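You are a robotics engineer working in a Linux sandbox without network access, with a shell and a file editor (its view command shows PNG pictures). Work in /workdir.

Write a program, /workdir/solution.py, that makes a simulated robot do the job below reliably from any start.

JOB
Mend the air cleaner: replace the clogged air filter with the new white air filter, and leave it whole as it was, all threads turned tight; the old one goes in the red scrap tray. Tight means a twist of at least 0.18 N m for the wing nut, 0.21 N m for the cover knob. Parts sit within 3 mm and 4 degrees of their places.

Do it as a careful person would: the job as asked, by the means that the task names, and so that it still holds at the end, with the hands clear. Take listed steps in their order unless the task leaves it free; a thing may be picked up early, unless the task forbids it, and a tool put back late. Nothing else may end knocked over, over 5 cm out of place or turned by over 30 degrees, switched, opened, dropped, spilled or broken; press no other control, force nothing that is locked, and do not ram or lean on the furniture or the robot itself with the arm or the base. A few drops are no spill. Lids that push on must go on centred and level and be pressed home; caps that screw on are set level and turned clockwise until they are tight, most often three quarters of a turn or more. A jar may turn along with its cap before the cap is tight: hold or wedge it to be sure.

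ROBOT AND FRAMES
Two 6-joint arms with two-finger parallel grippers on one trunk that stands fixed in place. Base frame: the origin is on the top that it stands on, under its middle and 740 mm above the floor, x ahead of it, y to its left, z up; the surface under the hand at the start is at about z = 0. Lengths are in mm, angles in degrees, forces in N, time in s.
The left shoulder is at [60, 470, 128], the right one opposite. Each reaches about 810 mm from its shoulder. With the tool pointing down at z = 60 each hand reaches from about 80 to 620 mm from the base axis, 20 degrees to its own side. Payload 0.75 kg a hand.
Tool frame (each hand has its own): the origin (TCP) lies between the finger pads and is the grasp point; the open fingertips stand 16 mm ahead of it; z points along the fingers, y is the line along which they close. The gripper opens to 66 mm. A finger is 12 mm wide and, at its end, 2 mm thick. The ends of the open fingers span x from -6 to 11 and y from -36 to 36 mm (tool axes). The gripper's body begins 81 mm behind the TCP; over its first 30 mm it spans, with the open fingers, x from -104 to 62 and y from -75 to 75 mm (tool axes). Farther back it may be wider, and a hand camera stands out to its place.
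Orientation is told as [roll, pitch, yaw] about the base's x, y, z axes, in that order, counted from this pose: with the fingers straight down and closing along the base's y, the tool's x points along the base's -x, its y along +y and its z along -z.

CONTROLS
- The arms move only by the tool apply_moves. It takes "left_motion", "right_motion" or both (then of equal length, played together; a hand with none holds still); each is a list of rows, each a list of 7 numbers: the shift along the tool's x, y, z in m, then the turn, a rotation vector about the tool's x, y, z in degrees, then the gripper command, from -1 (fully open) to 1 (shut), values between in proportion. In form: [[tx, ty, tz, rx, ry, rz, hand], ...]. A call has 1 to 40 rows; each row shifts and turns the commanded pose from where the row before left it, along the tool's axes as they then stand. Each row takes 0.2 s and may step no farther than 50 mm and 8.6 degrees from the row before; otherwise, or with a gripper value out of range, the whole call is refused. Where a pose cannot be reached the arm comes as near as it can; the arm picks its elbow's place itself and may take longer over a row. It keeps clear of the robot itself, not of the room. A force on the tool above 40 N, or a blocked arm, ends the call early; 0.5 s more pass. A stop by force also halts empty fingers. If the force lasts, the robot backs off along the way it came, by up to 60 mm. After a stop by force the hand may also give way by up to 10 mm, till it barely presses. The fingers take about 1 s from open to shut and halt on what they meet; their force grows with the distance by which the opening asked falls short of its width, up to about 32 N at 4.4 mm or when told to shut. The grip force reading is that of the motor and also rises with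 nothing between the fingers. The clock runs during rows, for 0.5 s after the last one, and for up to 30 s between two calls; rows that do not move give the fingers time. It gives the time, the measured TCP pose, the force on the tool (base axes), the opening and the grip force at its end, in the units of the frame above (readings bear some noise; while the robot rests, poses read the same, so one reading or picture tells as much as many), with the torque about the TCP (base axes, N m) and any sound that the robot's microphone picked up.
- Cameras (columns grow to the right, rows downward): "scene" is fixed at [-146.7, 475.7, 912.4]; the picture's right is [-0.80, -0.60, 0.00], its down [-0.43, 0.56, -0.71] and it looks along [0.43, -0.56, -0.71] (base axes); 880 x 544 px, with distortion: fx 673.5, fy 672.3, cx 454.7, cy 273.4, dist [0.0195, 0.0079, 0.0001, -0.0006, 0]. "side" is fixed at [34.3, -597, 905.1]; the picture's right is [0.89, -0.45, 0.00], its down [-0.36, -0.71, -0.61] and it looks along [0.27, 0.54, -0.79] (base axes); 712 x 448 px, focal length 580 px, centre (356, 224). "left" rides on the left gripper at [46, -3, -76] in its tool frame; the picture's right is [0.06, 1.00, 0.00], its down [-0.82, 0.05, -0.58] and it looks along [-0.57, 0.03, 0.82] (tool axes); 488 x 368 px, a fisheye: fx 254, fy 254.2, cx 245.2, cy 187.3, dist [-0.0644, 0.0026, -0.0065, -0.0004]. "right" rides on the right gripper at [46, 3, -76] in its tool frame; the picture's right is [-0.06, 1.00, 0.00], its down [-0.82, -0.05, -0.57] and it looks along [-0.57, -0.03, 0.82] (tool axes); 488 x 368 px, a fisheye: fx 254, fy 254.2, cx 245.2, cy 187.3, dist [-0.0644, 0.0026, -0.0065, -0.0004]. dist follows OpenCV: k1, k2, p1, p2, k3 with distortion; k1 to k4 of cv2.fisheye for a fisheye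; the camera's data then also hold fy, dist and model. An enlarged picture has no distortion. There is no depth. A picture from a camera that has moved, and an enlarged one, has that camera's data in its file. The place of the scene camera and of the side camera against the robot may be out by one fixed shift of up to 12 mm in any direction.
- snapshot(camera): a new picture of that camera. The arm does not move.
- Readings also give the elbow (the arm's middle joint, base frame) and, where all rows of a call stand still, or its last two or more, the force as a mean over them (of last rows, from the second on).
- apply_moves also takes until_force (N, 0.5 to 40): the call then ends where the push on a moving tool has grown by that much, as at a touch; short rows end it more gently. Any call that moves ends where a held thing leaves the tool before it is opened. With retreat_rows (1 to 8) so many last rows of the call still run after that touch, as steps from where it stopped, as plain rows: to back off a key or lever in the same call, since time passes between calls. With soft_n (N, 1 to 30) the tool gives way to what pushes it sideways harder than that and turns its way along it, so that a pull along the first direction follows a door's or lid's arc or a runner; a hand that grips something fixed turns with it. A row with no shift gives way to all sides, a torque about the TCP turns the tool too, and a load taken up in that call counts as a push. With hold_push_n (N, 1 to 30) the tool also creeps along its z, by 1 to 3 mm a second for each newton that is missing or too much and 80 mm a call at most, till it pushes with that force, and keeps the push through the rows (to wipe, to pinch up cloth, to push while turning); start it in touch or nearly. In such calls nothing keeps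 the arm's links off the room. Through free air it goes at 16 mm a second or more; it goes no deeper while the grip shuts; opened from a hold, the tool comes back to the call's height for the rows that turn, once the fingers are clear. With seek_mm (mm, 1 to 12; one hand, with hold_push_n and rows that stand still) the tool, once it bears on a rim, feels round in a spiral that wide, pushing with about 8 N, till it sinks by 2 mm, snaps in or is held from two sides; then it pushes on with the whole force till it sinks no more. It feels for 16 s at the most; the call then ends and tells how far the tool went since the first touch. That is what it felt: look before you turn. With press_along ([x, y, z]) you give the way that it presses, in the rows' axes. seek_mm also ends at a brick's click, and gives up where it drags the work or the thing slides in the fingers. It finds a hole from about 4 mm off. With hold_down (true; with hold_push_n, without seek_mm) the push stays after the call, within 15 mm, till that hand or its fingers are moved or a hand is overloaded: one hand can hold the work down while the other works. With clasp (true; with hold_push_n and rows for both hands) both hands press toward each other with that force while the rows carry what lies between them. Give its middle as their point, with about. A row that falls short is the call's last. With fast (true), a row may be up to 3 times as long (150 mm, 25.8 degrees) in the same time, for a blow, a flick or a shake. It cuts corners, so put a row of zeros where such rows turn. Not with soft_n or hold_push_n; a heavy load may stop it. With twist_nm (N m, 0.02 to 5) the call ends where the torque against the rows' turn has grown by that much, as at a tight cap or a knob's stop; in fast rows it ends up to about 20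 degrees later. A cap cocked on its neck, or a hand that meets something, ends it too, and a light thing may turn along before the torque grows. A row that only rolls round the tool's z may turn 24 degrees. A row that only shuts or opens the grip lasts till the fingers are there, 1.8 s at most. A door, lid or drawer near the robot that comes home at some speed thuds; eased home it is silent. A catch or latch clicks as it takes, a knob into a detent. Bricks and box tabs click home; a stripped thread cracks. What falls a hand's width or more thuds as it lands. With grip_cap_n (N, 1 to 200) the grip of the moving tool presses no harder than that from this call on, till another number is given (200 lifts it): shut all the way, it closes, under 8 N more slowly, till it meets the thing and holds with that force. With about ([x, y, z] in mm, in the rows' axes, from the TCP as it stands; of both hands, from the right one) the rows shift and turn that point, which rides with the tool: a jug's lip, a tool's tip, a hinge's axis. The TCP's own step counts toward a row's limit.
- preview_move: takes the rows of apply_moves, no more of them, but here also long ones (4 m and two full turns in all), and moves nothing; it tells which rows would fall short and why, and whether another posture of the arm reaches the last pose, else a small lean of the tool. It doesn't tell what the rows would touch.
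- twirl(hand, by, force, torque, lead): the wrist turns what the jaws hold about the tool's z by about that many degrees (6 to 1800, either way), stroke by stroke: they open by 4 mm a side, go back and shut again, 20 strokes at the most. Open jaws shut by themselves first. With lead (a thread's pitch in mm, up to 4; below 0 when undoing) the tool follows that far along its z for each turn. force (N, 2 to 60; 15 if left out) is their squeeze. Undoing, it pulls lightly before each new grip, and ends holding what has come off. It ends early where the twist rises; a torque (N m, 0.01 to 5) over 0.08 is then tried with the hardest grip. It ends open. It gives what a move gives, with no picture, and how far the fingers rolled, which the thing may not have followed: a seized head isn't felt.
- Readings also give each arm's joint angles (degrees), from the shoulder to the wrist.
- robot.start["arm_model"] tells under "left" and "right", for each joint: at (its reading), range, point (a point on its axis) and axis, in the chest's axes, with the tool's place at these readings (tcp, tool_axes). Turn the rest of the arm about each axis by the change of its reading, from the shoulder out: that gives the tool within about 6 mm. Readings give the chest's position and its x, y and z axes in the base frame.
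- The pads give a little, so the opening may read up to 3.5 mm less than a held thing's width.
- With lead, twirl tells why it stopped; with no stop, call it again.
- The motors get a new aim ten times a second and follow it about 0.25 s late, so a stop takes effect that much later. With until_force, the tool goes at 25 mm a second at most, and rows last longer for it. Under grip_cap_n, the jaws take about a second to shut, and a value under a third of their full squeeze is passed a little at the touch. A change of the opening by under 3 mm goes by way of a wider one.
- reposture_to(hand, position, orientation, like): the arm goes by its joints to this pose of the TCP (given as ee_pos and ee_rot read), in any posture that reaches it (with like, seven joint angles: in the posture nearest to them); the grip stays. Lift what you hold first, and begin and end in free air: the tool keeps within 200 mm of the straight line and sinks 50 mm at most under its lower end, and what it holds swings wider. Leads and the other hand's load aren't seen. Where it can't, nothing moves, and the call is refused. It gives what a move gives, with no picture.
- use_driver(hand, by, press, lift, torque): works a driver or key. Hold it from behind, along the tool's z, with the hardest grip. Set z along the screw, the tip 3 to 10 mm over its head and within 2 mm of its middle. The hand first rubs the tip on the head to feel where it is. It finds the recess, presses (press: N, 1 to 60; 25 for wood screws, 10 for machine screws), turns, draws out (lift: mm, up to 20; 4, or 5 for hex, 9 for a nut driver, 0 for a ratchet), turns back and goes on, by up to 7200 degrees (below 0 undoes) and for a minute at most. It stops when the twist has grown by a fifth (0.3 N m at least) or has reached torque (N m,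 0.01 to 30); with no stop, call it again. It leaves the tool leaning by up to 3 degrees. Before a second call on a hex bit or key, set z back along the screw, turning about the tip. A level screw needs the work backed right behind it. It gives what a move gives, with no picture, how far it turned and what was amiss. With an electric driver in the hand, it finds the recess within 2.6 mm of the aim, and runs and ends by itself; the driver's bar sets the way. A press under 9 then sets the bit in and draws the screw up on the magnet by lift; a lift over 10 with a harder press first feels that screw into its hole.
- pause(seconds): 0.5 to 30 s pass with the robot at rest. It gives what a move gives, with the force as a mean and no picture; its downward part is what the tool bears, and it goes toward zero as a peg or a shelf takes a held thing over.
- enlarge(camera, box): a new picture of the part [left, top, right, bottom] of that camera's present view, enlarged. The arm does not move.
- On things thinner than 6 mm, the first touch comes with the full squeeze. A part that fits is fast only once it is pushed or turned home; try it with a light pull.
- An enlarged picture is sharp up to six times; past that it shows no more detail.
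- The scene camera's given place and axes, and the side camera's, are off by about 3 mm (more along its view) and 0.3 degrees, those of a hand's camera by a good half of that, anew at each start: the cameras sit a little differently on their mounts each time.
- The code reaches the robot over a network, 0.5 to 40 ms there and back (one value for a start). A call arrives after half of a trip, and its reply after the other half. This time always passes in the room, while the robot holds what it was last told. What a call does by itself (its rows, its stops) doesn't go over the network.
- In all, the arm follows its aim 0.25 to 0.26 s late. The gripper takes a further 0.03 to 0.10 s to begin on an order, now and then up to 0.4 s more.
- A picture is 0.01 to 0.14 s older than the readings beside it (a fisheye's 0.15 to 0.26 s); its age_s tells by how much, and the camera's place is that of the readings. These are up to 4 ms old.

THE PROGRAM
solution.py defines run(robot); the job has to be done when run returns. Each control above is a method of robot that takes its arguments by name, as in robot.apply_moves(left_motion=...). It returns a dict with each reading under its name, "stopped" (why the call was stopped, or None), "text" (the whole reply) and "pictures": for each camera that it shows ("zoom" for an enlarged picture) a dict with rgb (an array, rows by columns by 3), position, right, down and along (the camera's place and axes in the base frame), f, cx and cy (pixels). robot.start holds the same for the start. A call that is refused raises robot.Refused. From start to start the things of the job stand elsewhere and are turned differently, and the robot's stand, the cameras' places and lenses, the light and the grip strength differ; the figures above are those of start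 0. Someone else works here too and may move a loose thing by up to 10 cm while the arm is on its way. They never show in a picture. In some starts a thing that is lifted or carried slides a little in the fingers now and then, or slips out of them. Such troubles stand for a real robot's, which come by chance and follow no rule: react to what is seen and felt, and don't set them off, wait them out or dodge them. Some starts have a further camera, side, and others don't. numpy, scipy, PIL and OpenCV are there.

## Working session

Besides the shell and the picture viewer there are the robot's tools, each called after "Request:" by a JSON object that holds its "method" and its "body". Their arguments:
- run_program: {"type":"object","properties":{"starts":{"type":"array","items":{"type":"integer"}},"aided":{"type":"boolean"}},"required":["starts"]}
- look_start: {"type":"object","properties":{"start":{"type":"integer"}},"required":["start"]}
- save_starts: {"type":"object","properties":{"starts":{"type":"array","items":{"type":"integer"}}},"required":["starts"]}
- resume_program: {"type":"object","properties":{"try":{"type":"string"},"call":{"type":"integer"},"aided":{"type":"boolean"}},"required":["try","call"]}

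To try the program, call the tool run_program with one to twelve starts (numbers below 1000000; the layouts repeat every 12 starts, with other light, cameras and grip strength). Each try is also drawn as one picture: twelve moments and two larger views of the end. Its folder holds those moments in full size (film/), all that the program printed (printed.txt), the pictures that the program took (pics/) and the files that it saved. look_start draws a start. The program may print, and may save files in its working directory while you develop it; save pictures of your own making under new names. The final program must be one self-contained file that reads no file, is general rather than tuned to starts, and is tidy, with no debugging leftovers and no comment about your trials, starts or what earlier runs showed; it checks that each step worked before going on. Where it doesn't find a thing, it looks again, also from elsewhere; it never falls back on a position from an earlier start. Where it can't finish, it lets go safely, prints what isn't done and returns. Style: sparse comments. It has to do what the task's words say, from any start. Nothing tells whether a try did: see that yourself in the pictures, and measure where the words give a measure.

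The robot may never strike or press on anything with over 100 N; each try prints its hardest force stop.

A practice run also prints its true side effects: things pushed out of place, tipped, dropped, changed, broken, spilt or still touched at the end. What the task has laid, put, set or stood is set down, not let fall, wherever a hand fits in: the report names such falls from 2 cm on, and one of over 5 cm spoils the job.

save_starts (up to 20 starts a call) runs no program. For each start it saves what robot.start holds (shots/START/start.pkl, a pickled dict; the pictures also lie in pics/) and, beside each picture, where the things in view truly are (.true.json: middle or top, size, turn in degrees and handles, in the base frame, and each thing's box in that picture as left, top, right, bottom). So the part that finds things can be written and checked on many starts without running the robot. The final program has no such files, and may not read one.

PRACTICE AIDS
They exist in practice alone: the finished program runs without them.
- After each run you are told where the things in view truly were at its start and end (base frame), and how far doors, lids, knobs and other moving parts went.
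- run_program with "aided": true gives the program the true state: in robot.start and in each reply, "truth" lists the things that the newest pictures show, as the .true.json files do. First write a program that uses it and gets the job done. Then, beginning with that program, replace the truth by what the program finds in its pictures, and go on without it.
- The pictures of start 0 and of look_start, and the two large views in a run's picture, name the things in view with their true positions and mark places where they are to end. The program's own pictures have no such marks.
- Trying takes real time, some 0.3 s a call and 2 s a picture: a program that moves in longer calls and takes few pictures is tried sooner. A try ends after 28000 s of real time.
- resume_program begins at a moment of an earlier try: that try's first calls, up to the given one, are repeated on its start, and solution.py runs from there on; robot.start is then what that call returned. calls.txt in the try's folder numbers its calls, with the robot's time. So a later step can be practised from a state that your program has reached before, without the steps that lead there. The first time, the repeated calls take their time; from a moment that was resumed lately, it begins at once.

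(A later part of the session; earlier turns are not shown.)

```bash
cd /workdir && cat src/c_vision.py src/c_zmap.py
```

```text
# ---------------------------------------------------------------- vision

def white_balance(rgb):
    """Channel gains that make the bench grey."""
    pixels = rgb[::3, ::3].reshape(-1, 3) + 1.0
    level = pixels.mean(1)
    pixels = pixels[(level >= np.percentile(level, 55)) & (level <= np.percentile(level, 97))]
    chroma = pixels / pixels.mean(1, keepdims=True)
    grey = np.median(chroma, 0)
    for _ in range(3):
        spread = np.abs(chroma - grey).max(1)
        grey = np.median(chroma[spread <= np.median(spread)], 0)
    return 1 / grey


def camera_pose(picture):
    u, _, v = np.linalg.svd(np.array([picture["right"], picture["down"], picture["along"]], float).T)
    return pose(picture["position"], u @ v)


class View:
    """A picture with its lens and the pose of its camera."""

    def __init__(self, picture, gains, frame):
        self.image = (picture["rgb"] * gains).astype(np.float32)
        self.frame = frame
        self.focal = np.array([picture["f"], picture.get("fy", picture["f"])])
        self.centre = np.array([picture["cx"], picture["cy"]]) - 0.5
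        self.fisheye = picture.get("model") == "fisheye"
        self.dist = np.zeros(5)
        self.dist[:len(picture.get("dist", ()))] = picture.get("dist", ())
        self.size = np.array(self.image.shape[1::-1])
        self.hidden = np.zeros(self.size[::-1], np.uint8)

    def project(self, points):
        local = carry(inverse(self.frame), points)
        k = self.dist
        if self.fisheye:
            radius = norm(local[..., :2]) + 1e-9
            t = np.minimum(np.arctan2(radius, local[..., 2]), 1.3)
            flat = local[..., :2] * (t * np.polyval([k[3], k[2], k[1], k[0], 1], t * t) / radius)[..., None]
        else:
            flat = local[..., :2] / np.maximum(local[..., 2:], 1.0)
            flat = flat * np.polyval([k[4], k[1], k[0], 1], np.minimum((flat ** 2).sum(-1), 1.0))[..., None]
        return np.clip(self.centre + self.focal * flat, -2e4, 2e4)

    def inside(self, pixels, margin=3):
        ok = ((pixels >= margin) & (pixels <= self.size - 1 - margin)).all(-1)
        return ok & (norm((pixels - self.centre) / self.focal) < 0.98) if self.fisheye else ok

    def pick(self, image, pixels):
        pixels = np.clip(np.rint(pixels), 0, self.size - 1).astype(int)
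        return image[pixels[..., 1], pixels[..., 0]]

    def sample(self, pixels, image=None):
        pixels = pixels.astype(np.float32)
        return cv2.remap(self.image if image is None else image, pixels[..., 0], pixels[..., 1], cv2.INTER_LINEAR,
                         borderMode=cv2.BORDER_REPLICATE)

    def outline(self, points):
        """Indices and pixels of the points that bound a convex piece."""
        pixels = self.project(points)
        order = cv2.convexHull(pixels.astype(np.float32), returnPoints=False)[:, 0]
        return order, pixels[order]

    def hide(self, shape, mask=None):
        """Adds the pixels that a shape covers to a mask."""
        mask = self.hidden if mask is None else mask
        for points, _ in shape:
            hull = np.rint(self.outline(points)[1]).astype(np.int32)
            cv2.fillConvexPoly(mask, hull, 1)
            cv2.polylines(mask, [hull], True, 1, 3)


def model_edges(view, shape, frame, masked=True):
    """Visible edge samples of a shape: its own points, pixels, outward normals and colours of the inside."""
    mask, found = view.hidden * np.uint8(masked), []
    for points, colour in shape[::-1]:
        solid = carry(frame, points)
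        if colour is not None:
            order, corners = view.outline(solid)
            sides = np.roll(corners, -1, 0) - corners
            run = np.r_[0, np.cumsum(norm(sides))]
            at = np.linspace(0, run[-1], int(np.clip(run[-1] / 4, 8, 200)), endpoint=False)
            samples = np.column_stack([np.interp(at, run, c) for c in points[np.r_[order, order[0]]].T])
            normals = unit(sides[np.searchsorted(run[:-1], at, "right") - 1])[:, ::-1] * [1, -1]
            pixels = view.project(carry(frame, samples))
            ok = view.inside(pixels, 5) & (view.pick(mask, pixels) == 0)
            if colour is BRASS:
                body = np.zeros_like(mask)
                view.hide(placed([p for p in shape if p.colour is BRASS and p.points is not points], frame), body)
                ok &= view.pick(body, pixels) == 0
            found.append((samples[ok], pixels[ok], normals[ok], np.tile(colour, (ok.sum(), 1))))
        view.hide([Piece(solid, None)], mask)
    return [np.concatenate(column) for column in zip(*found)]


def contrast(difference, colours):
    return np.where(colours.any(-1), (difference * colours).sum(-1), norm(difference) / 1.7)


def nearest_edges(view, pixels, normals, colours, reach):
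    """Offset and strength of the best matching picture edge along each normal."""
    steps = np.arange(-reach - 3, reach + 3.01, 0.5)
    line = pixels[:, None] + steps[None, :, None] * normals[:, None]
    along = (normals[:, ::-1] * [1, -1])[:, None]
    profile = sum(view.sample(line + k * along) for k in (-1.5, 0, 1.5)) / 3
    slope = 2 * gaussian_filter1d(profile, 1.6, axis=1, order=1)
    edge = contrast(-slope, colours[:, None])
    peak = (edge >= np.roll(edge, 1, 1)) & (edge > np.roll(edge, -1, 1)) & (np.abs(steps) <= reach)
    score = np.where(peak, edge * (1 - 0.5 * (steps / reach) ** 2), -1)
    best, rows = np.clip(score.argmax(1), 1, len(steps) - 2), np.arange(len(pixels))
    a, b, c = (edge[rows, best + k] for k in (-1, 0, 1))
    return steps[best] + 0.25 * np.clip((a - c) / (a - 2 * b + c - 1e-9), -1, 1), np.where(score[rows, best] > 0, b, 0)


Match = namedtuple("Match", "frame quality count")
FAIR, GOOD, SURE = 0.45, 0.6, 0.78


def fit(view, shape, guess, slack, reach=16):
    """The pose near guess at which the shape's edges lie on those of an enlarged picture.

    slack tells how far the guess may be off along and about the shape's axes, reach the same in pixels.
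    quality is the share of the visible edges that were met.
    """
    pivot = UP * 0.75 * max(points[:, 2].max() for points, _ in shape)
    stiffness = np.diag(0.7 / np.square(slack))
    frame, total = guess, np.zeros(6)
    for span in [*np.geomspace(reach, 3, 2 + int(2 * np.log2(reach / 3))), 3]:
        points, pixels, normals, colours = model_edges(view, shape, frame)
        if len(points) < 15:
            return Match(guess, 0.0, 0)
        offset, strength = nearest_edges(view, pixels, normals, colours, span)
        pull = np.stack([((view.project(carry(frame, points + 0.1 * e)) - pixels) * normals).sum(1) * 10
                         for e in np.eye(3)], 1)
        jacobian = np.c_[pull, np.radians(np.cross(points - pivot, pull))]
        trust, miss = np.clip((strength - 1) / 4, 0, 1), offset
        for scale in np.geomspace(span / 2, span / 7, 6):
            weighted = jacobian.T * (trust / (1 + (miss / scale) ** 2) * (3 / span) ** 1.5)
            step = np.linalg.solve(weighted @ jacobian + stiffness, weighted @ offset - stiffness @ total)
            miss = offset - jacobian @ step
        total += step
        frame = frame @ pose(pivot + step[:3], turn(step[3:])) @ pose(-pivot)
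    met = (np.abs(miss) < 1.0) & (strength > 1.5)
    return Match(frame, met.mean(), int(met.sum()))


def best_fit(view, shape, guesses, slack, reach=16):
    return max((fit(view, shape, guess, slack, reach) for guess in guesses), key=lambda match: match.quality)


def scan(view, shape, area, step, yaws=(0,), wanted=None, keep=4):
    """The upright poses within area (two corners on the bench) at which the picture is most like the shape."""
    offsets = block(np.arange(-10, 11) * step, np.arange(-10, 11) * step, [0])
    smooth, found = cv2.GaussianBlur(view.image, (0, 0), 1.2), []
    for seed in block(*(np.arange(low + 10 * step, high + 10 * step, 21 * step) for low, high in zip(*area)), [0]):
        centre = view.project(seed)
        if not view.inside(centre, -40):
            continue
        if wanted is not None and (view.pick(view.image, view.project(seed + offsets + 30 * UP)) @ wanted).max() < 20:
            continue
        gap = 1 + 0.7 * step * view.focal[0] / norm(seed - view.frame[:3, 3])
        for yaw in yaws:
            frame = upright(seed, yaw)
            edges = model_edges(view, shape, frame, masked=False)
            if len(edges[0]) < 15:
                continue
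            points, _, normals, colours = (column[::1 + len(edges[0]) // 70] for column in edges)
            pixels = view.project(carry(frame, points) + offsets[:, None])
            seen = view.inside(pixels) & (view.pick(view.hidden, pixels) == 0)
            difference = view.sample(pixels - gap * normals, smooth) - view.sample(pixels + gap * normals, smooth)
            score = (np.clip(contrast(difference, colours) / 15, -0.5, 1) * seen).mean(1)
            found.append((score.max(), shifted(frame, offsets[score.argmax()])))
    best = []
    for _, frame in sorted(found, key=lambda item: -item[0]):
        if len(best) < keep and sum(norm(frame[:3, 3] - other[:3, 3]) < 4 * step for other in best) < 1 + (len(yaws) > 1):
            best.append(frame)
    return best


def bare_bench(view):
    """The pixels that show nothing but the bench top."""
    image = cv2.GaussianBlur(view.image, (0, 0), 1.3) + 5
    level = image.mean(2)
    rough = np.hypot(*np.gradient(np.log(level))) > 0.016
    plain = ~rough & (np.ptp(image, axis=2) < 0.13 * level)
    count, labels = cv2.connectedComponents(cv2.erode(np.uint8(plain), np.ones((3, 3))), connectivity=4)
    pixels = view.project(block(np.arange(50, 500, 10), np.arange(-500, 500, 10), [0]))
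    votes = np.bincount(view.pick(labels, pixels[view.inside(pixels)]), minlength=count + 1)[1:count]
    if votes.sum() < 100:
        return np.zeros(level.shape, bool)
    levels = np.bincount(labels.ravel(), level.ravel())[1:] / np.bincount(labels.ravel())[1:]
    usual = np.median(np.repeat(levels, votes))
    bare = np.r_[False, (votes >= 25) & (np.abs(np.log(levels / usual)) < 0.22)][labels]
    return cv2.morphologyEx(np.uint8(bare & (level > 0.55 * usual)), cv2.MORPH_CLOSE, np.ones((3, 3))) > 0


class Relief:
    """For each cell of the bench, the height above which some camera has seen free air."""

    STEP = 10
    CORNER = np.array([-150, -700])

    def __init__(self):
        self.cells = block(*(np.arange(low, 700, self.STEP) for low in self.CORNER), [0]).reshape(-1, 140, 3)
        self.top = np.full(self.cells.shape[:2], 270.0)

    def carve(self, view):
        bare = bare_bench(view) & (view.hidden == 0)
        for z in range(0, 270, 15):
            pixels = view.project(self.cells + z * UP)
            free = view.inside(pixels) & view.pick(bare, pixels)
            self.top[free] = np.minimum(self.top[free], z)

    def occupy(self, place, radius, height):
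        near = norm((self.cells - place)[..., :2]) < radius
        self.top[near] = np.maximum(self.top[near], height)

    def heights(self, shapes, margin):
        """A lookup of the height of things within margin of points, with these shapes added."""
        top = self.top.copy()
        for points, _ in shapes:
            cells = np.rint((points[:, 1::-1] - self.CORNER[::-1]) / self.STEP).astype(np.int32)
            top = np.maximum(top, cv2.fillConvexPoly(np.zeros_like(top), cv2.convexHull(cells), points[:, 2].max()))
        size = 2 * round(margin / self.STEP) + 1
        top = cv2.dilate(top, cv2.getStructuringElement(cv2.MORPH_ELLIPSE, (size, size)))

        def lookup(points):
            cells = np.clip(np.rint((points[..., :2] - self.CORNER) / self.STEP), 0, np.array(top.shape) - 1)
            return top[cells[..., 0].astype(int), cells[..., 1].astype(int)]
        return lookup
```

```bash
cd /workdir && cat src/d_hand.py
```

```text
# ---------------------------------------------------------------- hands

OPEN = 66.0
ARM_REACH = 598.0
WRIST_SPAN = 158.0
WRIST_CENTRE = np.array([0.0, 0.0, -200.0])
LOOK_BOX = [120, 0, 370, 250]
# Points on the underside of the fingers and of the gripper's body, in the tool's frame.
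HAND_HULL = np.vstack([block((-6, 11), (-36, 36), [16]), block((-15, 15), (-56, 56), [-15]),
                       block((-15, 15), (-75, 75), [-45]), block(np.linspace(-104, 62, 7), (-75, -25, 25, 75), [-81])])


class Hand:
    """One arm. Its pose is its reading put right by what its camera has seen."""

    def __init__(self, robot, side):
        start = robot.start
        self.robot, self.side = robot, side
        self.shoulder = np.add(start["chest position"], start["arm_model"][side]["point"][1])
        self.note(start)
        self.aim = self.home = self.reading
        self.opening = OPEN
        self.eye = self.given_eye = inverse(self.reading) @ camera_pose(start["pictures"][side])
        self.eye_shifts = []
        self.gains = None
        self.error = np.zeros(6)
        self.lag = np.zeros(6)
        self.part = self.grasp = None
        self.girth, self.slipped = 0.0, False

    def note(self, reply):
        rotation = Rotation.from_euler("xyz", reply[self.side + "_ee_rot"], degrees=True).as_matrix()
        self.reading = pose(reply[self.side + "_ee_pos"], rotation @ DOWN)
        self.width = reply[self.side + "_gripper_width"]
        self.twist = -np.dot(reply[self.side + "_ft_torque"], self.reading[:3, 2])

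    def rest(self, seconds=0.6):
        self.note(self.robot.pause(seconds=seconds))

    @property
    def pose(self):
        return nudged(self.reading, self.error)

    @property
    def wrist(self):
        return self.wrist_at(self.reading)

    @property
    def held(self):
        return self.pose @ self.grasp

    def correct(self, view, correction):
        """Takes on that the view was truly taken from a corrected pose."""
        self.error = change_between(self.reading, correction @ self.pose)
        view.frame = correction @ view.frame

    def distance(self, point):
        return norm((point - self.shoulder)[..., :2])

    def wrist_at(self, frame):
        return wrap(bearing(frame[:3, 3] - self.shoulder) - bearing(-frame[:3, 0]))

    def aim_for(self, target):
        """The command that brings the tool to a true pose, leaning outward if it lies too far off."""
        aim = nudged(nudged(target, -self.error), self.lag)
        axis = unit(np.cross(aim[:3, 3] - self.shoulder, UP))
        for _ in range(45):
            if norm(carry(aim, WRIST_CENTRE) - self.shoulder) > ARM_REACH:
                aim = nudged(aim, np.r_[0, 0, 0, axis])
        return aim

    def follow(self, path, **guard):
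        """Moves the aim through these poses. Returns whether the guard stopped it; any other stop is raised."""
        for first in range(0, len(path), 40):
            frames = [self.aim, *path[first:first + 40]]
            steps = [inverse(a) @ b for a, b in zip(frames, frames[1:])]
            rows = [np.r_[s[:3, 3] / 1000, turn_vector(s[:3, :3]), 1 - 2 * self.opening / OPEN].tolist() for s in steps]
            reply = self.robot.apply_moves(**{self.side + "_motion": rows}, **guard)
            self.note(reply)
            self.aim, stop = frames[-1], reply["stopped"]
            if stop and "now the measured" in reply["text"]:
                self.aim = self.reading
            elif stop:
                passed = [frame for a, b in zip(frames, frames[1:]) for frame in line(a, b, 0.3)]
                self.aim = min(passed, key=lambda frame: norm(change_between(frame, self.reading)))
            if self.part and self.width < self.girth - 5:
                self.slipped = True
                raise Mishap(f"the {self.part.name} slipped")
            if stop and "asked" not in stop:
                raise Mishap(f"the {self.side} hand was stopped")
            if stop:
                return True
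        return False

    def move(self, target):
        self.follow(line(self.aim, self.aim_for(target), 25 if self.part else 35))

    def rise(self, height):
        self.follow(line(self.aim, shifted(self.aim, UP * height), 10))

    def roll(self, angle, rise=0.0, rate=23.0, **guard):
        count = int(abs(angle) / rate) + 1
        step = pose(-UP * rise / count, turn(UP * angle / count))
        return self.follow([self.aim @ np.linalg.matrix_power(step, k + 1) for k in range(count)], **guard)

    def turn_to(self, target):
        angle = self.wrist_at(self.aim_for(target)) - self.wrist_at(self.aim)
        if abs(angle) > 12:
            self.roll(angle)

    def approach(self, target, tolerance=0.6):
        """Comes down on the target, each time the same way so that friction acts alike, till it is met."""
        for _ in range(4):
            aim = self.aim_for(target)
            above = shifted(aim, 14 * UP + 4 * unit(np.cross(UP, aim[:3, 3] - self.shoulder)))
            self.follow([*line(self.aim, above, 20), *line(above, aim, 5), aim])
            self.lag = change_between(self.reading, self.aim)
            miss = change_between(self.pose, target)
            if norm(miss * [1, 1, 0.5, 0.5, 0.5, 0.15]) < tolerance:
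                break

    def feel(self, rise, force=5.0):
        """Goes up or down by so much. Returns whether something held it back on the way."""
        goal = self.pose[2, 3] + rise
        for _ in range(6):
            before = self.pose[2, 3]
            if (goal - before) * np.sign(rise) < 0.8:
                break
            end = shifted(self.aim, UP * (goal - before))
            if self.follow([*line(self.aim, end, 5), end], until_force=force) and abs(before - self.pose[2, 3]) < 1:
                return True
        return False

    def twist_to(self, torque):
        """Turns on in small steps till the wrist reads this torque at rest. Returns the highest reading."""
        highest = 0.0
        while highest < torque and self.wrist < WRIST_SPAN + 6:
            self.roll(4)
            self.rest()
            if self.twist < highest - 0.1:
                break
            highest = max(highest, self.twist)
        return highest

    def set_jaws(self, opening):
        self.opening = opening
        self.follow([self.aim])

    def close_on(self, part):
        self.set_jaws(0)
        if not -4.5 < self.width - part.width < 3:
            self.set_jaws(part.clear)
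            return False
        self.part, self.grasp, self.girth = part, inverse(self.pose) @ part.frame, self.width
        return True

    def release(self):
        part, self.part = self.part, None
        part.frame = self.held
        self.set_jaws(part.clear)

    def tool_for(self, frame):
        """The pose of the tool that puts the held part at this frame."""
        return frame @ inverse(self.grasp)

    def view(self, picture):
        if self.gains is None:
            self.gains = white_balance(picture["rgb"])
        view = View(picture, self.gains, self.pose @ self.eye)
        view.hide(placed(fingers(self.width), self.pose))
        return view

    def place_eye(self, picture):
        """Tells from the open fingers in a picture how far the camera sits off its given place."""
        view = View(picture, 1.0, self.given_eye)
        match = fit(view, fingertips(self.width), np.eye(4), (3, 3, 3, 0.02, 0.02, 0.02), 20)
        if match.quality > 0.7:
            self.eye_shifts.append(match.frame[:3, 3])
            self.eye = shifted(self.given_eye, -np.median(self.eye_shifts, 0))

    def look(self):
        """An enlarged picture taken at rest. It also tells how a held part sits in the fingers."""
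        self.rest()
        picture = self.robot.enlarge(camera=self.side, box=LOOK_BOX)["pictures"]["zoom"]
        if self.width > OPEN - 1 and len(self.eye_shifts) < 3:
            self.place_eye(picture)
        view = self.view(picture)
        if self.part:
            shape = self.part.shape
            match = fit(view, shape, self.held, (3, 3, 3, 2, 2, 6))
            if match.quality < SURE:
                yaws = (-25, 0, 25) if self.part.period else (0,)
                slid = [self.pose @ pose((0, 0, z), turn((0, lean, 0))) @ self.grasp @ upright((0, 0, 0), yaw)
                        for z in (0, 5, 10) for lean in (-8, 0, 8) for yaw in yaws]
                other = best_fit(view, shape, slid, (4, 4, 4, 5, 5, 8), 20)
                match = other if other.quality > match.quality + 0.04 else match
            if match.quality >= FAIR:
                self.grasp = inverse(self.pose) @ match.frame
            view.hide(placed(shape, self.held))
        return view
```

```bash
cd /workdir && sed -n 1,330p src/e_job.py
```

```text
# ---------------------------------------------------------------- the job

@dataclass(eq=False)
class Part:
    name: str
    shape: list
    seat: float = 0         # height of its foot in the cleaner
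    hold: float = 0         # height of the TCP above its foot
    width: float = 0        # between the fingers
    clear: float = OPEN     # opening of the fingers that clears it
    period: float = 0       # angle after which it is gripped alike; 0 if round
    bore: float = 0         # height above its foot at which its hole meets the stud
    pitch: float = 0
    thread: float = 0       # how far it rises before its thread lets go
    torque: float = 0       # what the wrist must read when it is tight, friction included
    frame: np.ndarray = None

    @property
    def height(self):
        return max(points[:, 2].max() for points, _ in self.shape)

    @property
    def radius(self):
        return max(norm(points[:, :2]).max() for points, _ in self.shape)

    def yaws(self, step):
        return np.arange(0, self.period or 1, step)


BENCH = ((-60, -600), (600, 600))
WORK_RANGE = 565.0
# Below this height a loose thing may be in the way.
TALLEST = 100.0
# The middle of the fingers lies this far from the TCP along the tool's x.
PAD = 2.0


class Job:
    def __init__(self, robot):
        self.robot = robot
        self.hands = [Hand(robot, side) for side in ("left", "right")]
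        self.new = Part("new filter", NEW_FILTER, seat=72, hold=44, width=54)
        self.old = Part("clogged filter", OLD_FILTER, seat=72, hold=44, width=54)
        self.plate = Part("filter plate", PLATE, seat=122, hold=22, width=22, clear=40)
        self.nut = Part("wing nut", NUT, seat=135, hold=21, width=15, clear=46, period=180,
                        pitch=1.25, thread=7.5, torque=0.33)
        self.cover = Part("cover", COVER, seat=72, hold=90, width=51, bore=85)
        self.knob = Part("cover knob", KNOB, seat=160, hold=22, width=28, clear=44, period=60,
                         pitch=1.0, thread=7.0, torque=0.37)
        self.tray = Part("scrap tray", TRAY, period=180)
        fittings = [self.plate, self.nut, self.cover, self.knob]
        self.mounted = [self.old, *fittings]
        self.todo = [*((self.remove, part) for part in fittings[::-1]), (self.scrap, self.old),
                     *((self.install, part) for part in (self.new, *fittings))]
        self.relief = Relief()
        self.cleaner = self.worker = self.fallen = None

    # ---- finding things

    def overviews(self):
        """Pictures of the bench, each with a way to make views: from the fixed cameras, then from the hands."""
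        for camera in ("scene", "side"):
            if camera in self.robot.start["pictures"]:
                picture = self.robot.snapshot(camera=camera)["pictures"][camera]
                gains = white_balance(picture["rgb"])
                yield camera, picture, lambda shot: View(shot, gains, camera_pose(shot))
        for swing_in, reach in ((65, 330), (30, 260), (95, 280)):
            for hand in self.hands:
                yaw = -swing_in * np.sign(hand.shoulder[1])
                self.travel(hand, upright(hand.shoulder * [1, 1, 0], yaw) @ pose((reach, 0, 320), DOWN))
                hand.rest()
                yield hand.side, self.robot.snapshot(camera=hand.side)["pictures"][hand.side], hand.view

    def search(self, name, shape, step, yaws=(0,), wanted=None, unlike=None):
        """Where on the bench a shape stands. Any other place is preferred to the frame unlike."""
        corners = np.vstack([points for points, _ in shape])
        slack, found = (10, 10, 3, 0.5, 0.5, 8), []
        for camera, picture, make_view in self.overviews():
            view = make_view(picture)
            matches = [fit(view, shape, guess, slack, 8) for guess in scan(view, shape, BENCH, step, yaws, wanted, 6)]
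            for rank in np.argsort([0.04 * rank - match.quality for rank, match in enumerate(matches)])[:3]:
                guess = matches[rank].frame
                pixels = view.project(carry(guess, corners))
                middle, half = (pixels.min(0) + pixels.max(0)) / 2, np.ptp(pixels, axis=0).max() * 0.6 + 35
                box = np.clip([middle - half, middle + half], 0, view.size).astype(int).ravel().tolist()
                zoom = make_view(self.robot.enlarge(camera=camera, box=box)["pictures"]["zoom"])
                match = fit(zoom, shape, guess, slack, 4 * zoom.focal[0] / view.focal[0])
                if match.quality > FAIR:
                    found.append(upright(match.frame[:3, 3] * [1, 1, 0], bearing(match.frame[:3, 0])))
                    if unlike is None or apart(found[-1], unlike) > 25:
                        return found[-1]
        if found:
            return found[0]
        raise Failure(f"the {name} was not found")

    def find(self, part):
        wanted = RED if part in (self.tray, self.cover) else None
        step = np.clip(part.radius / 8, 2.5, 9)
        part.frame = self.search(part.name, part.shape, step, part.yaws(15), wanted, part.frame)

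    def assembly(self, unsure=None):
        """The cleaner's shape as it now stands."""
        shape = list(BASE)
        for part in self.mounted:
            if part not in self.in_hand():
                frame = upright(UP * part.seat) if part.frame is None else inverse(self.cleaner) @ part.frame
                shape += placed(blank(part.shape) if part is unsure else part.shape, frame)
        return shape if self.knob in self.mounted else shape + STUD

    def observe(self, hand, unsure=None):
        """Looks at the cleaner, and so learns where the hand truly is."""
        view, shape = hand.look(), self.assembly(unsure)
        match = fit(view, shape, self.cleaner, (3, 3, 3, 1, 1, 1), 12)
        if match.quality < GOOD:
            eye = pose(view.frame[:3, 3])
            guesses = [eye @ pose(rotation=turn(tilt)) @ inverse(eye) @ self.cleaner
                       for tilt in block(range(-9, 10, 3), range(-9, 10, 3), [0])]
            match = best_fit(view, shape, [match.frame, *guesses], (15, 15, 10, 4, 4, 6), 20)
        if match.quality < FAIR:
            raise Mishap("the cleaner was not recognised")
        hand.correct(view, self.cleaner @ inverse(match.frame))
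        return view

    def inspect(self, hand, part):
        """Measures the topmost part on the stud. Returns how well it was seen."""
        view = self.observe(hand, unsure=part)
        if part is not self.knob:
            stud = revolve((3, part.frame[2, 3] + 0.6 * part.height), (3, STUD_TIP))
            view.hide(placed([Piece(stud, None)], self.cleaner))
        slack = (1, 1, 3, 1, 1, 10) if part.pitch else (2, 2, 3, 2, 2, 10)
        match = fit(view, part.shape, part.frame, slack, 12)
        if match.quality < SURE:
            guesses = [self.on_stud(part.seat + gap, yaw) for gap in (0, 4, 8) for yaw in part.yaws(15)]
            match = max(match, best_fit(view, part.shape, guesses, slack), key=lambda found: found.quality)
        if match.quality >= FAIR:
            part.frame = match.frame
        return match.quality

    def gap(self, hand, part):
        """How far the topmost part stands above its seat."""
        if self.inspect(hand, part) < FAIR:
            raise Mishap(f"the {part.name} was not seen on the stud")
        return part.frame[2, 3] - part.seat

    def spot(self, view, part, span):
        """The best match for a part that stands on the bench within span of where it was."""
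        for other in self.loose():
            if apart(other.frame, part.frame) > other.radius:
                view.hide(placed(other.shape, other.frame))
        slack = (8, 8, 4, 2, 2, 10)
        match = fit(view, part.shape, part.frame, slack)
        if match.quality < SURE:
            area = part.frame[:2, 3] + [[-span], [span]]
            guesses = scan(view, part.shape, area, np.clip(part.radius / 9, 2, 7), part.yaws(15))
            match = best_fit(view, part.shape, [match.frame, *guesses], slack)
        return match

    def sight(self, hand, part):
        """Brings the hand over a part on the bench and measures where it is."""
        lowest = max(part.hold, part.height + 16) + (hand.part.hold if hand.part else 0) + 20
        for _ in range(3):
            for height, span in ((lowest + part.radius / 2, 40), (lowest + 130, 125)):
                if hand.distance(part.frame[:3, 3]) > WORK_RANGE + 25:
                    raise Mishap(f"the {part.name} is out of the {hand.side} hand's reach")
                self.travel(hand, shifted(self.grip_on_bench(hand, part), UP * (height - part.hold)))
                match = self.spot(hand.look(), part, span)
                if match.quality > GOOD:
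                    moved = apart(match.frame, part.frame)
                    part.frame = match.frame
                    if span < 100 and moved < 30:
                        return
                    break
            else:
                self.retreat(hand)
                self.find(part)
        raise Mishap(f"the {part.name} was not seen from near")

    def survey(self):
        for camera in ("scene", "side"):
            picture = self.robot.start["pictures"].get(camera)
            if picture:
                self.relief.carve(View(picture, white_balance(picture["rgb"]), camera_pose(picture)))
        self.cleaner = self.search("air cleaner", self.assembly(), 7, range(0, 360, 15), RED)
        for part in self.mounted:
            part.frame = self.cleaner @ upright(UP * part.seat)
        self.find(self.new)
        self.find(self.tray)
        self.worker = self.nearest(self.cleaner)
        self.calibrate(self.worker)

    def calibrate(self, hand):
        """Looks all round from over the cleaner, to learn where the hand truly is and where there is room."""
        for wrist in (0, -120, 120):
            self.travel(hand, self.over_cleaner(hand, 235, wrist))
            self.observe(hand)
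            self.relief.carve(hand.view(self.robot.snapshot(camera=hand.side)["pictures"][hand.side]))

    # ---- getting about

    def nearest(self, frame):
        return min(self.hands, key=lambda hand: hand.distance(frame[:3, 3]))

    def other(self, hand):
        return self.hands[hand is self.hands[0]]

    def in_hand(self):
        return [hand.part for hand in self.hands]

    def loose(self):
        parts = (self.tray, self.new, self.old, self.plate, self.nut, self.cover, self.knob)
        return [part for part in parts if part.frame is not None and part not in self.mounted + self.in_hand()]

    def heights(self, margin, without=None):
        shapes = [placed(part.shape, part.frame) for part in self.loose() if part is not without]
        if self.cleaner is not None:
            shapes.append(placed(self.assembly(), self.cleaner))
        return self.relief.heights(sum(shapes, []), margin)

    def travel(self, hand, target):
        """Goes to the target over whatever lies between, with the other hand out of the way."""
        if apart(self.other(hand).pose, self.other(hand).home) > 40:
            self.retreat(self.other(hand))
        start, end = hand.pose[:3, 3], target[:3, 3]
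        foot = -hand.part.hold if hand.part else -16
        if apart(hand.pose, target) > 25 or abs(hand.wrist_at(target) - hand.wrist) > 30:
            underside = revolve((0, foot), (20, foot), (40, foot), (60, 15), (80, 45), (100, 81), (128, 81), n=24)
            swept = np.linspace(start, end, 40)[:, None] * [1, 1, 0] + underside
            level = np.clip((self.heights(10)(swept) - underside[:, 2]).max() + 20, TALLEST - foot, 300)
            if start[2] < level - 3:
                hand.move(shifted(hand.pose, UP * (level - start[2])))
            above = shifted(target, UP * max(0, max(level, start[2] - 60) - end[2]))
            hand.turn_to(above)
            hand.move(above)
        unsure = min(TALLEST - foot, hand.pose[2, 3]) - end[2]
        hand.move(shifted(target, UP * max(unsure, 0)))
        if unsure > 0 and hand.feel(-unsure, force=8):
            self.relief.occupy(end, 40, TALLEST)
            hand.rise(40)
            raise Mishap(f"something is in the {hand.side} hand's way")

    def retreat(self, hand):
        self.travel(hand, hand.home)

    def on_stud(self, height, yaw=0.0):
        return upright(self.cleaner[:3, 3] + UP * height, yaw)

    def over_cleaner(self, hand, height, wrist=None):
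        """A tool pose on the stud's axis, by default with the camera where it sees most of the base."""
        heading = bearing(self.cleaner[:3, 3] - hand.shoulder)
        if wrist is None:
            wrist = np.clip(wrap(heading - bearing(self.cleaner[:3, 1])), -110, 110)
        return self.on_stud(height, heading - wrist) @ pose(rotation=DOWN)

    def hover(self, hand, part):
        """Brings the open hand over the topmost part on the stud."""
        hand.opening = OPEN
        self.travel(hand, self.over_cleaner(hand, max(part.seat + part.height + 40, STUD_TIP + 25)))

    def grips(self, hand, part, frame):
        """The tool poses, within the wrist's range, that grip a part at this frame."""
        options = [frame @ upright(UP * part.hold, yaw) @ pose((PAD, 0, 0), DOWN)
                   for yaw in np.arange(0, 360, part.period or 15)]
        return [grip for grip in options if abs(hand.wrist_at(grip)) < 160]

    def roomiest(self, hand, options, heights):
        """The option that leaves the hand most room, and how deep the hand would cut into things there."""
        points = np.array([carry(option, HAND_HULL) for option in options])
        depths = np.clip(heights(points) - points[..., 2], 0, 30)[:, 4:].sum(1)
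        best = np.argmin(depths + [abs(hand.wrist_at(option)) / 30 for option in options])
        return options[best], depths[best]

    def grip_on_bench(self, hand, part):
        grips = self.grips(hand, part, upright(part.frame[:3, 3], bearing(part.frame[:3, 0])))
        return self.roomiest(hand, grips, self.heights(10, without=part))[0]

    def free_place(self, part, hands, near):
        """A bare place on the bench where these hands can set a part down and take it up again."""
        places = block(np.arange(100, 490, 10), np.arange(-500, 510, 10), [0])
        for hand in hands:
            places = places[(hand.distance(places) > 220) & (hand.distance(places) < WORK_RANGE)]
        places = places[np.argsort(norm(places - near) + 0.3 * hands[0].distance(places))]
        for margin, allowed in ((40, 0), (25, 0), (10, 0), (10, 60), (5, 200)):
            around, heights = self.heights(part.radius + margin), self.heights(margin)
            for place in places[around(places) == 0][::3]:
                if all(self.roomiest(hand, self.grips(hand, part, upright(place, yaw)), heights)[1] <= allowed
                       for hand in hands for yaw in part.yaws(60)):
                    return place
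        raise Failure(f"there is no room to set the {part.name} down")

    # ---- handling parts

    def grip(self, hand, part, target):
        """Closes on a part from wherever the open hand stands over it."""
        if hand.pose[2, 3] > target[2, 3] + 5:
            above = shifted(target, UP * (part.height + 22 - part.hold))
            hand.opening = part.clear
            hand.turn_to(above)
            hand.approach(above)
            hand.feel(target[2, 3] - hand.pose[2, 3], force=8)
            if hand.pose[2, 3] > target[2, 3] + 4:
                hand.rise(30)
                raise Mishap(f"the fingers did not get round the {part.name}")
        else:
            hand.turn_to(target)
            if norm(change_between(hand.pose, target) * [1, 1, 0.7, 0.5, 0.5, 0.1]) > 1.5:
                hand.approach(target, 0.9)
        if not hand.close_on(part):
            hand.rise(30)
            raise Mishap(f"the fingers missed the {part.name}")

    def pick_up(self, hand, part):
        hand.opening = OPEN
        self.sight(hand, part)
        self.grip(hand, part, self.grip_on_bench(hand, part))
        hand.rise(20)

    def set_down(self, hand, place):
        part = hand.part
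        options = [hand.tool_for(upright(place, yaw)) for yaw in range(0, 360, 15)]
        tool = self.roomiest(hand, [o for o in options if abs(hand.wrist_at(o)) < 150], self.heights(20))[0]
        yaw = bearing((tool @ hand.grasp)[:3, 0])
        self.travel(hand, shifted(tool, UP * 45))
        hand.look()
        hand.approach(hand.tool_for(upright(place + UP * 22, yaw)), 2.5)
        if not hand.feel(-50) or hand.held[2, 3] > place[2] + 14:
            self.relief.occupy(place, 30, 30)
            hand.rise(30)
            raise Mishap(f"the {part.name} did not come to stand")
        hand.release()
```

```bash
cd /workdir && sed -n 331,800p src/e_job.py
```

```text
        hand.rise(part.height - part.hold + 45)

    def fetch(self, hand, part):
        """Gets a loose part into this hand; the other hand brings it over if it is out of reach."""
        helper = self.other(hand)
        if part not in self.in_hand() and hand.distance(part.frame[:3, 3]) > WORK_RANGE:
            self.pick_up(helper, part)
        if helper.part is part:
            self.set_down(helper, self.free_place(part, [hand, helper], part.frame[:3, 3] * [1, 0, 0]))
        if hand.part is not part:
            self.pick_up(hand, part)

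    def grip_on_stud(self, hand, part, wrist):
        """Grips the topmost part with the wrist as near to this angle as can be."""
        centre = self.cleaner if part.pitch else part.frame
        grips = self.grips(hand, part, upright([*centre[:2, 3], part.frame[2, 3]], bearing(part.frame[:3, 0])))
        self.grip(hand, part, min(grips, key=lambda grip: abs(hand.wrist_at(grip) - wrist)))

    def undo(self, hand, part, turns):
        while turns > 0:
            self.grip_on_stud(hand, part, WRIST_SPAN)
            angle = WRIST_SPAN + hand.wrist
            hand.roll(-angle, rise=angle / 360 * part.pitch)
            hand.release()
            self.gap(hand, part)
            turns -= (angle - 25 * (part is self.nut)) / 360

    def take_off(self, part):
        """Lifts the topmost part off the stud, undoing its thread first if it has one."""
        hand = self.worker
        self.hover(hand, part)
        gap = self.gap(hand, part)
        if part.pitch:
            self.undo(hand, part, max(part.thread - max(gap, 0), 0) / part.pitch + 0.5)
        for force in (8, 11, 14):
            self.grip_on_stud(hand, part, hand.wrist_at(self.over_cleaner(hand, 0)))
            hand.rise(4)
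            if not hand.feel(10, force):
                break
            hand.rise(-4)
            hand.release()
            self.gap(hand, part)
            self.undo(hand, part, 1 if part.pitch else 0)
        else:
            raise Mishap(f"the {part.name} does not come off")
        hand.rise(STUD_TIP + 18 - hand.held[2, 3])
        self.mounted.remove(part)

    def line_up(self, hand, height, yaw, tolerance):
        """Brings the held part's foot to this height and its hole onto the stud's axis."""
        for _ in range(4):
            hand.approach(hand.tool_for(self.on_stud(height, yaw)), 0.4)
            self.observe(hand)
            if apart(hand.held @ pose(UP * hand.part.bore), self.cleaner) < tolerance and tilt_of(hand.held) < 1.2:
                break

    def put_on(self, part):
        """Lowers the held part over the stud till it rests."""
        hand = self.worker
        yaw = bearing((self.over_cleaner(hand, 0) @ hand.grasp)[:3, 0])
        self.travel(hand, hand.tool_for(self.on_stud(STUD_TIP + 25, yaw)))
        self.observe(hand)
        if part.bore:
            self.line_up(hand, STUD_TIP + 7, yaw, 3)
        height = STUD_TIP + 7 - part.bore
        for _ in range(4):
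            self.line_up(hand, height, yaw, 0.6)
            hand.feel(part.seat - height - 12)
            if hand.held[2, 3] < part.seat + part.thread + 2.5:
                hand.release()
                self.mounted.append(part)
                return
            hand.move(hand.tool_for(self.on_stud(height + 5, yaw)))
        raise Mishap(f"the {part.name} does not go onto the stud")

    def tighten(self, part):
        """Screws a part down. Returns the torque that it held, or 0 if it never came tight."""
        hand = self.worker
        turns = self.gap(hand, part) / part.pitch + 3
        while turns > 0:
            self.grip_on_stud(hand, part, -WRIST_SPAN)
            hand.rise(-2)
            angle = WRIST_SPAN - hand.wrist
            stopped = hand.roll(angle, rise=-angle / 360 * part.pitch, rate=10, twist_nm=part.torque - 0.05)
            torque = hand.twist_to(part.torque) if stopped else 0
            hand.release()
            if torque >= part.torque:
                return torque
            hand.rise(2)
            self.gap(hand, part)
            turns -= angle / 360
        return 0

    # ---- the steps; each goes on from whatever state a mishap has left

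    def remove(self, part):
        hand = self.worker
        if part in self.mounted:
            self.take_off(part)
        if hand.part:
            self.set_down(hand, self.free_place(part, [hand], self.cleaner[:3, 3]))

    def scrap(self, part):
        if part in self.mounted:
            self.take_off(part)
        hand = self.worker
        if hand.distance(self.tray.frame[:3, 3]) > WORK_RANGE:
            hand = self.nearest(self.tray.frame)
        self.fetch(hand, part)
        self.sight(hand, self.tray)
        self.set_down(hand, self.tray.frame[:3, 3] + 4 * UP)
        self.sight(hand, part)
        self.sight(hand, self.tray)
        inside = np.abs(inverse(self.tray.frame) @ part.frame)[:3, 3]
        if (inside > (40, 55, 14)).any():
            raise Mishap(f"the {part.name} is not in the tray")

    def install(self, part):
        hand = self.worker
        if part in self.mounted:
            self.hover(hand, part)
        else:
            self.fetch(hand, part)
            self.put_on(part)
        torque = self.tighten(part) if part.pitch else 0
        hand.rise(30)
        self.hover(hand, part)
        off = np.hypot(self.gap(hand, part), apart(part.frame, self.cleaner))
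        if torque < part.torque or off > 2.5 or tilt_of(part.frame) > 3:
            self.take_off(part)
            raise Mishap(f"the {part.name} did not sit right")
        print(f"{part.name}: {off:.1f} mm off its seat" + (f", tight at {torque:.2f} N m" if torque else ""))

    def recover(self):
        """Lets go of what is on the stud, and finds a part that has slipped out of the fingers."""
        for hand in self.hands:
            part = hand.part
            if hand.slipped:
                hand.rest(1.0)
                hand.girth, hand.slipped = hand.width, False
                on_stud = apart(hand.pose, self.cleaner) < 15 and hand.pose[2, 3] < STUD_TIP + 16
                if hand.width < 2 or on_stud:
                    hand.release()
                    hand.rise(25)
                    self.fallen = hand, part
            elif part in self.mounted:
                hand.feel(part.seat - hand.held[2, 3] - 5)
                hand.release()
        if self.fallen:
            self.locate(*self.fallen)
            self.fallen = None

    def locate(self, hand, part):
        """Looks for a fallen part on the stud, then on the bench."""
        yaw = bearing(part.frame[:3, 0])
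        below = upright(part.frame[:3, 3] * [1, 1, 0], yaw)
        if apart(below, self.cleaner) < 25:
            part.frame = self.on_stud(part.seat, yaw)
            self.mounted = [*(other for other in self.mounted if other is not part), part]
            self.hover(hand, part)
            if self.inspect(hand, part) > GOOD:
                return
            self.mounted.remove(part)
        part.frame = below
        if apart(below, self.cleaner) < 130:
            self.retreat(hand)
            self.find(part)
        self.sight(hand if hand.distance(part.frame[:3, 3]) < WORK_RANGE else self.other(hand), part)

    def persist(self, step, *args):
        for _ in range(6):
            try:
                self.recover()
                return step(*args)
            except Mishap as mishap:
                print(f"Trying again: {mishap}")
        raise Failure("too many tries went wrong")

    def mend(self):
        if self.worker is None:
            self.persist(self.survey)
        while self.todo:
            self.persist(*self.todo[0])
            del self.todo[0]

    def withdraw(self):
        """Sets down what is held and takes the hands clear."""
        for hand in self.hands:
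            with suppress(Failure, Mishap, self.robot.Refused):
                if hand.part and not hand.slipped and hand.part not in self.mounted:
                    self.set_down(hand, self.free_place(hand.part, [hand], hand.pose[:3, 3]))
            with suppress(Mishap, self.robot.Refused):
                if hand.part and not hand.slipped:
                    hand.feel(-hand.held[2, 3] - 10)
            if hand.part:
                hand.release()
        for hand in self.hands:
            with suppress(Mishap, self.robot.Refused):
                self.retreat(hand)


def run(robot):
    job = Job(robot)
    try:
        job.mend()
    except (Failure, robot.Refused) as failure:
        print(f"Stopped: {failure}.")
        print("Not done:", ", ".join(f"{step.__name__} the {part.name}" for step, part in job.todo))
    job.withdraw()
```

```bash
cd /workdir && ls runs | tail -20; cat lg.sh; cat devtail.py; cat sv.py; cat build.py; cat ed.py
```

```text
013_start6
013_start9
014_start0
015_start0
015_start1
015_start7
015_start8
016_start0
017_start1
017_start10
017_start11
017_start2
017_start24
017_start3
017_start4
017_start5
017_start6
017_start7
017_start8
017_start9
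#!/bin/bash
# lg.sh run from to [grep -E pattern]
awk -v a=$2 -v b=$3 '{n=substr($1,2)+0; if (n>=a && n<=b) print}' runs/$1/log.txt | grep -v "look: $" | grep -E "${4:-.}" | sed -E 's/  +/ /g; s/\[ /[/g; s/ \]/]/g; s/([0-9]\.[0-9])[0-9]+/\1/g; s/d\[-?0\. -?0\. -?0\.\] //; s/ r-?0 / /; s/ view [0-9]+//; s/stopped in row ([0-9]+) \([a-z]+ hand\): /STOP\1 /; s/; the commanded pose.*//; s/, /,/g; s/ rows//' | cut -c1-${W:-170}


# ================================================================ development only
import sys, time, pickle, traceback, os, zlib
np.set_printoptions(precision=2, suppress=True, linewidth=200)
_print = print
_L = {"n": 0, "t": 0, "truth": {}, "views": 0}
def log(*a):
    with open("log.txt", "a") as f: _print(f"[{_L['n']} {_L['t']:.0f}]", *a, file=f)
def show(F): return f"{F[:3,3]} tilt {np.degrees(F[:2,2])} yaw {bearing(F[:3,0]):.1f}"
_TN = {"new filter": "white air filter", "clogged filter": "clogged air filter", "cover": "air cleaner cover", "scrap tray": "red scrap tray"}
def tru(part):
    t = _L["truth"].get(_TN.get(part.name, part.name))
    if not t or "centre" not in t: return ""
    return f"TRUE {t['centre'][:2]} foot {t['foot_top_z'][0]} yaw {t['yaw']} tilt {t['tilt']}"
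class Proxy:
    def __init__(s, r): s.r = r; s.start = r.start; s.Refused = r.Refused
    def __getattr__(s, name):
        def call(**kw):
            rep = getattr(s.r, name)(**kw); _L["n"] += 1; _L["t"] = rep.get("t", _L["t"]); _L["rep"] = rep
            for t in rep.get("truth") or []: _L["truth"][t["name"]] = t
            if name == "apply_moves":
                k = "left" if "left_motion" in kw else "right"; rows = np.array(kw[k + "_motion"])
                g = {a: b for a, b in kw.items() if "motion" not in a}
                log(f"      {k[0]} {len(rows)} rows d{rows[:,:3].sum(0)*1000} r{rows[:,5].sum():.0f} {g or ''} p{rep[k+'_ee_pos']} q6 {rep[k+'_joint angles'][-1]} F{rep[k+'_force']} T{rep[k+'_ft_torque'][2]*100:.0f} w{rep[k+'_gripper_width']}", rep["stopped"] or "",
                    "")
            odd = [l for l in rep.get("text", "").split("\n") if any(x in l.lower() for x in ("sound", "heard", "short", "click", "thud", "crack"))]
            if odd: log("NOTE", *odd)
            return rep
        return call
_fit = fit
def _cur(): return _L.get("view")
def _wrap(cls, name, after=None):
    f = getattr(cls, name)
    def g(self, *a, **k):
        d = [x.name if isinstance(x, Part) else x.side if isinstance(x, Hand) else "" if isinstance(x, (np.ndarray, list, View)) else x for x in a]
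        if after is None: log(f"> {name}", *d)
        r = f(self, *a, **k)
        if after: log(f"  {name}:", after(self, r, *a))
        return r
    setattr(cls, name, g)
def _keep(view, shape, m, kind):
    if not hasattr(view, "id"):
        _L["views"] += 1; view.id = _L["n"]
    os.makedirs("fits", exist_ok=True)
    _L.setdefault("fits", {}).setdefault(view.id, []).append(([(np.float32(a), b) for a, b in shape], m.frame, m.quality, np.packbits(view.hidden), view.frame))
    pickle.dump(dict(fits=_L["fits"][view.id], focal=view.focal, centre=view.centre, truth=dict(_L["truth"]), image=cv2.imencode(".png", np.uint8(np.clip(view.image + .5, 0, 255)))[1]), open(f"fits/{view.id:04d}.pkl", "wb"))
    _L["q"] = f"q{m.quality*100:.0f}/{m.count} view {view.id}"
def fit(view, shape, guess, slack, reach=16):
    m = _fit(view, shape, guess, slack, reach)
    if reach != 8: _keep(view, shape, m, "fit")
    return m
def best_fit(view, shape, guesses, slack, reach=16):
    m = max((_fit(view, shape, g, slack, reach) for g in guesses), key=lambda m: m.quality); _keep(view, shape, m, "best"); _L["q"] += " (wide)"; return m
for _n in ("take_off", "remove", "install", "scrap", "fetch", "pick_up", "put_on", "undo", "sight", "find", "retreat", "set_down", "locate", "withdraw"): _wrap(Job, _n)
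_wrap(Job, "search", lambda s, r, *a: f"{a[0]} {show(r)} {_L['q']}")
_wrap(Job, "observe", lambda s, r, h, *a: f"err {h.error} {_L['q']}" + (f" held {show(inverse(s.cleaner) @ h.pose @ h.grasp)}" if h.part else ""))
_wrap(Job, "inspect", lambda s, r, h, p, *a: f"{p.name} {show(inverse(s.cleaner) @ p.frame)} {_L['q']} {tru(p)}")
_wrap(Job, "spot", lambda s, r, v, p, *a: f"{p.name} {show(r.frame)} {_L['q']} {tru(p)}")
_wrap(Job, "calibrate", lambda s, r, h: f"eye shifts {np.array(h.eye_shifts).round(1).tolist()} err {h.error}")
_wrap(Job, "free_place", lambda s, r, *a: r)
_wrap(Hand, "look", lambda s, r: f"in hand {show(inverse(s.grasp))} {_L['q']} {tru(s.part)}" if s.part else "")
_wrap(Hand, "approach", lambda s, r, t, *a: f"miss {change_between(s.pose, t)} lag {s.lag}")
_wrap(Hand, "feel", lambda s, r, *a: f"{r} z {s.pose[2,3]:.1f}" + (f" foot {s.held[2,3]:.1f}" if s.part else ""))
_wrap(Hand, "twist_to", lambda s, r, *a: f"{r:.2f}")
_wrap(Job, "tighten", lambda s, r, p: f"{p.name} {r:.2f}")
def print(*a): log("PRINT", *a); _print(*a)
_PARTS = ("new", "old", "plate", "nut", "cover", "knob", "tray")
_HF = ("aim", "home", "reading", "opening", "width", "twist", "eye", "eye_shifts", "gains", "error", "lag", "grasp", "girth", "slipped")
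def _dump(j):
    nm = {id(getattr(j, n)): n for n in _PARTS}; st = {k: v for k, v in j.robot.start.items() if k not in ("text", "truth")}
    st["pictures"] = {c: {**p, "rgb": None} for c, p in st["pictures"].items()}
    d = dict(start=st, frames={n: getattr(j, n).frame for n in _PARTS}, mounted=[nm[id(p)] for p in j.mounted], top=np.int16(j.relief.top), cleaner=j.cleaner, worker=j.hands.index(j.worker), todo=len(j.todo),
             hands=[{**{f: getattr(h, f) for f in _HF}, "part": nm.get(id(h.part))} for h in j.hands], n=_L["n"], fallen=j.fallen and (j.hands.index(j.fallen[0]), nm[id(j.fallen[1])]))
    os.makedirs("states", exist_ok=True); open(f"states/{_L['n']:04d}.z", "wb").write(zlib.compress(pickle.dumps(d)))
_recover, _init = Job.recover, Job.__init__
def _rec(j):
    if j.worker: _dump(j)
    _recover(j)
Job.recover = _rec
def _ini(j, robot):
    d = pickle.loads(zlib.decompress(_STATE)) if "_STATE" in globals() else None
    if d: robot.start = d["start"]
    _init(j, robot)
    if not d: return
    for n in _PARTS: getattr(j, n).frame = d["frames"][n]
    j.mounted = [getattr(j, n) for n in d["mounted"]]; j.relief.top = np.float64(d["top"]); j.cleaner = d["cleaner"]; j.worker = j.hands[d["worker"]]; j.todo = j.todo[-d["todo"]:]
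    for h, s in zip(j.hands, d["hands"]): vars(h).update(s, part=s["part"] and getattr(j, s["part"]))
    j.fallen = d["fallen"] and (j.hands[d["fallen"][0]], getattr(j, d["fallen"][1])); _L["n"] = d["n"]
Job.__init__ = _ini
_run = run
def run(robot):
    t0 = time.process_time()
    try:
        (experiment if "experiment" in globals() else _run)(Proxy(robot))
    except Exception:
        log(traceback.format_exc()); _print(traceback.format_exc().strip().split("\n")[-1][:200])
    _print("calls", _L["n"], "t", _L["t"], "cpu", round(time.process_time() - t0))
"""sv.py run id... : overlays of the fits of these views"""
from dv import *
def loadfit(run,i):
    d=pickle.load(open(f'/workdir/runs/{run}/fits/{int(i):04d}.pkl','rb'))
    im=cv2.imdecode(d['image'],1); v=View(dict(rgb=im,f=d['focal'][0],fy=d['focal'][1],cx=d['centre'][0]+.5,cy=d['centre'][1]+.5),1.0,np.eye(4))
    d['fits']=[([Piece(np.float64(a),b) for a,b in s],F,q,np.unpackbits(h)[:im.shape[0]*im.shape[1]].reshape(im.shape[:2]),vf) for s,F,q,h,vf in d['fits']]
    return v,d
def draw(run,i,scale=1,crop=None):
    v,d=loadfit(run,i); im=cv2.resize((255*(v.image/255)**.75).astype(np.uint8),None,fx=scale,fy=scale,interpolation=cv2.INTER_CUBIC)
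    last={}
    for f in d['fits']: last[len(f[0]),len(f[0][0][0])]=f
    for s,F,q,h,vf in last.values():
        v.hidden=h; v.frame=vf; p,px,n,c=model_edges(v,s,F)
        if not len(p): continue
        o,st=nearest_edges(v,px,n,c,3)
        for u,oo,ss in zip(px,o,st): cv2.circle(im,tuple(int(x) for x in ((u+.5)*scale-.5)*8),6,(0,255,0) if abs(oo)<1 and ss>1.5 else (0,80,255),-1,cv2.LINE_AA,3)
    if crop: im=im[int(crop[1]*scale):int(crop[3]*scale),int(crop[0]*scale):int(crop[2]*scale)].copy()
    cv2.putText(im,f"{run} {i} "+' '.join(f'{f[2]:.2f}' for f in last.values()),(3,16),0,.55,(255,255,0),1,cv2.LINE_AA)
    return im
if __name__=='__main__':
    ims=[];sc=1;crop=None;h=400;cols=4
    for a in sys.argv[1:]:
        if 'start' in a: run=a
        elif a=='z': sc=2; crop=(124,220,364,460); h=480
        elif a[0]=='h': h=int(a[1:])
        elif a[0]=='c': cols=int(a[1:])
        else: ims.append(draw(run,a,sc,crop))
    sheet(ims,cols,h)
import glob,sys
s=''.join(open(f).read() for f in sorted(glob.glob('/workdir/src/*.py')))
if 'final' not in sys.argv:
    s+=open('/workdir/devtail.py').read()
    for a in sys.argv[1:]: s+=f'\n_STATE = {open(a,"rb").read()!r}\n' if a.endswith('.z') else open(a).read()
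open('/workdir/solution.py','w').write(s)
compile(s,'solution.py','exec')
def sub(f,*pairs):
    p='/workdir/'+f; s=open(p).read()
    for a,b in zip(pairs[::2],pairs[1::2]):
        assert s.count(a)==1,(s.count(a),a); s=s.replace(a,b)
    open(p,'w').write(s)
def between(f,a,b,new):
    p='/workdir/'+f; s=open(p).read(); i=s.index(a); j=s.index(b,i+1) if b else len(s); open(p,'w').write(s[:i]+new+s[j:])
```

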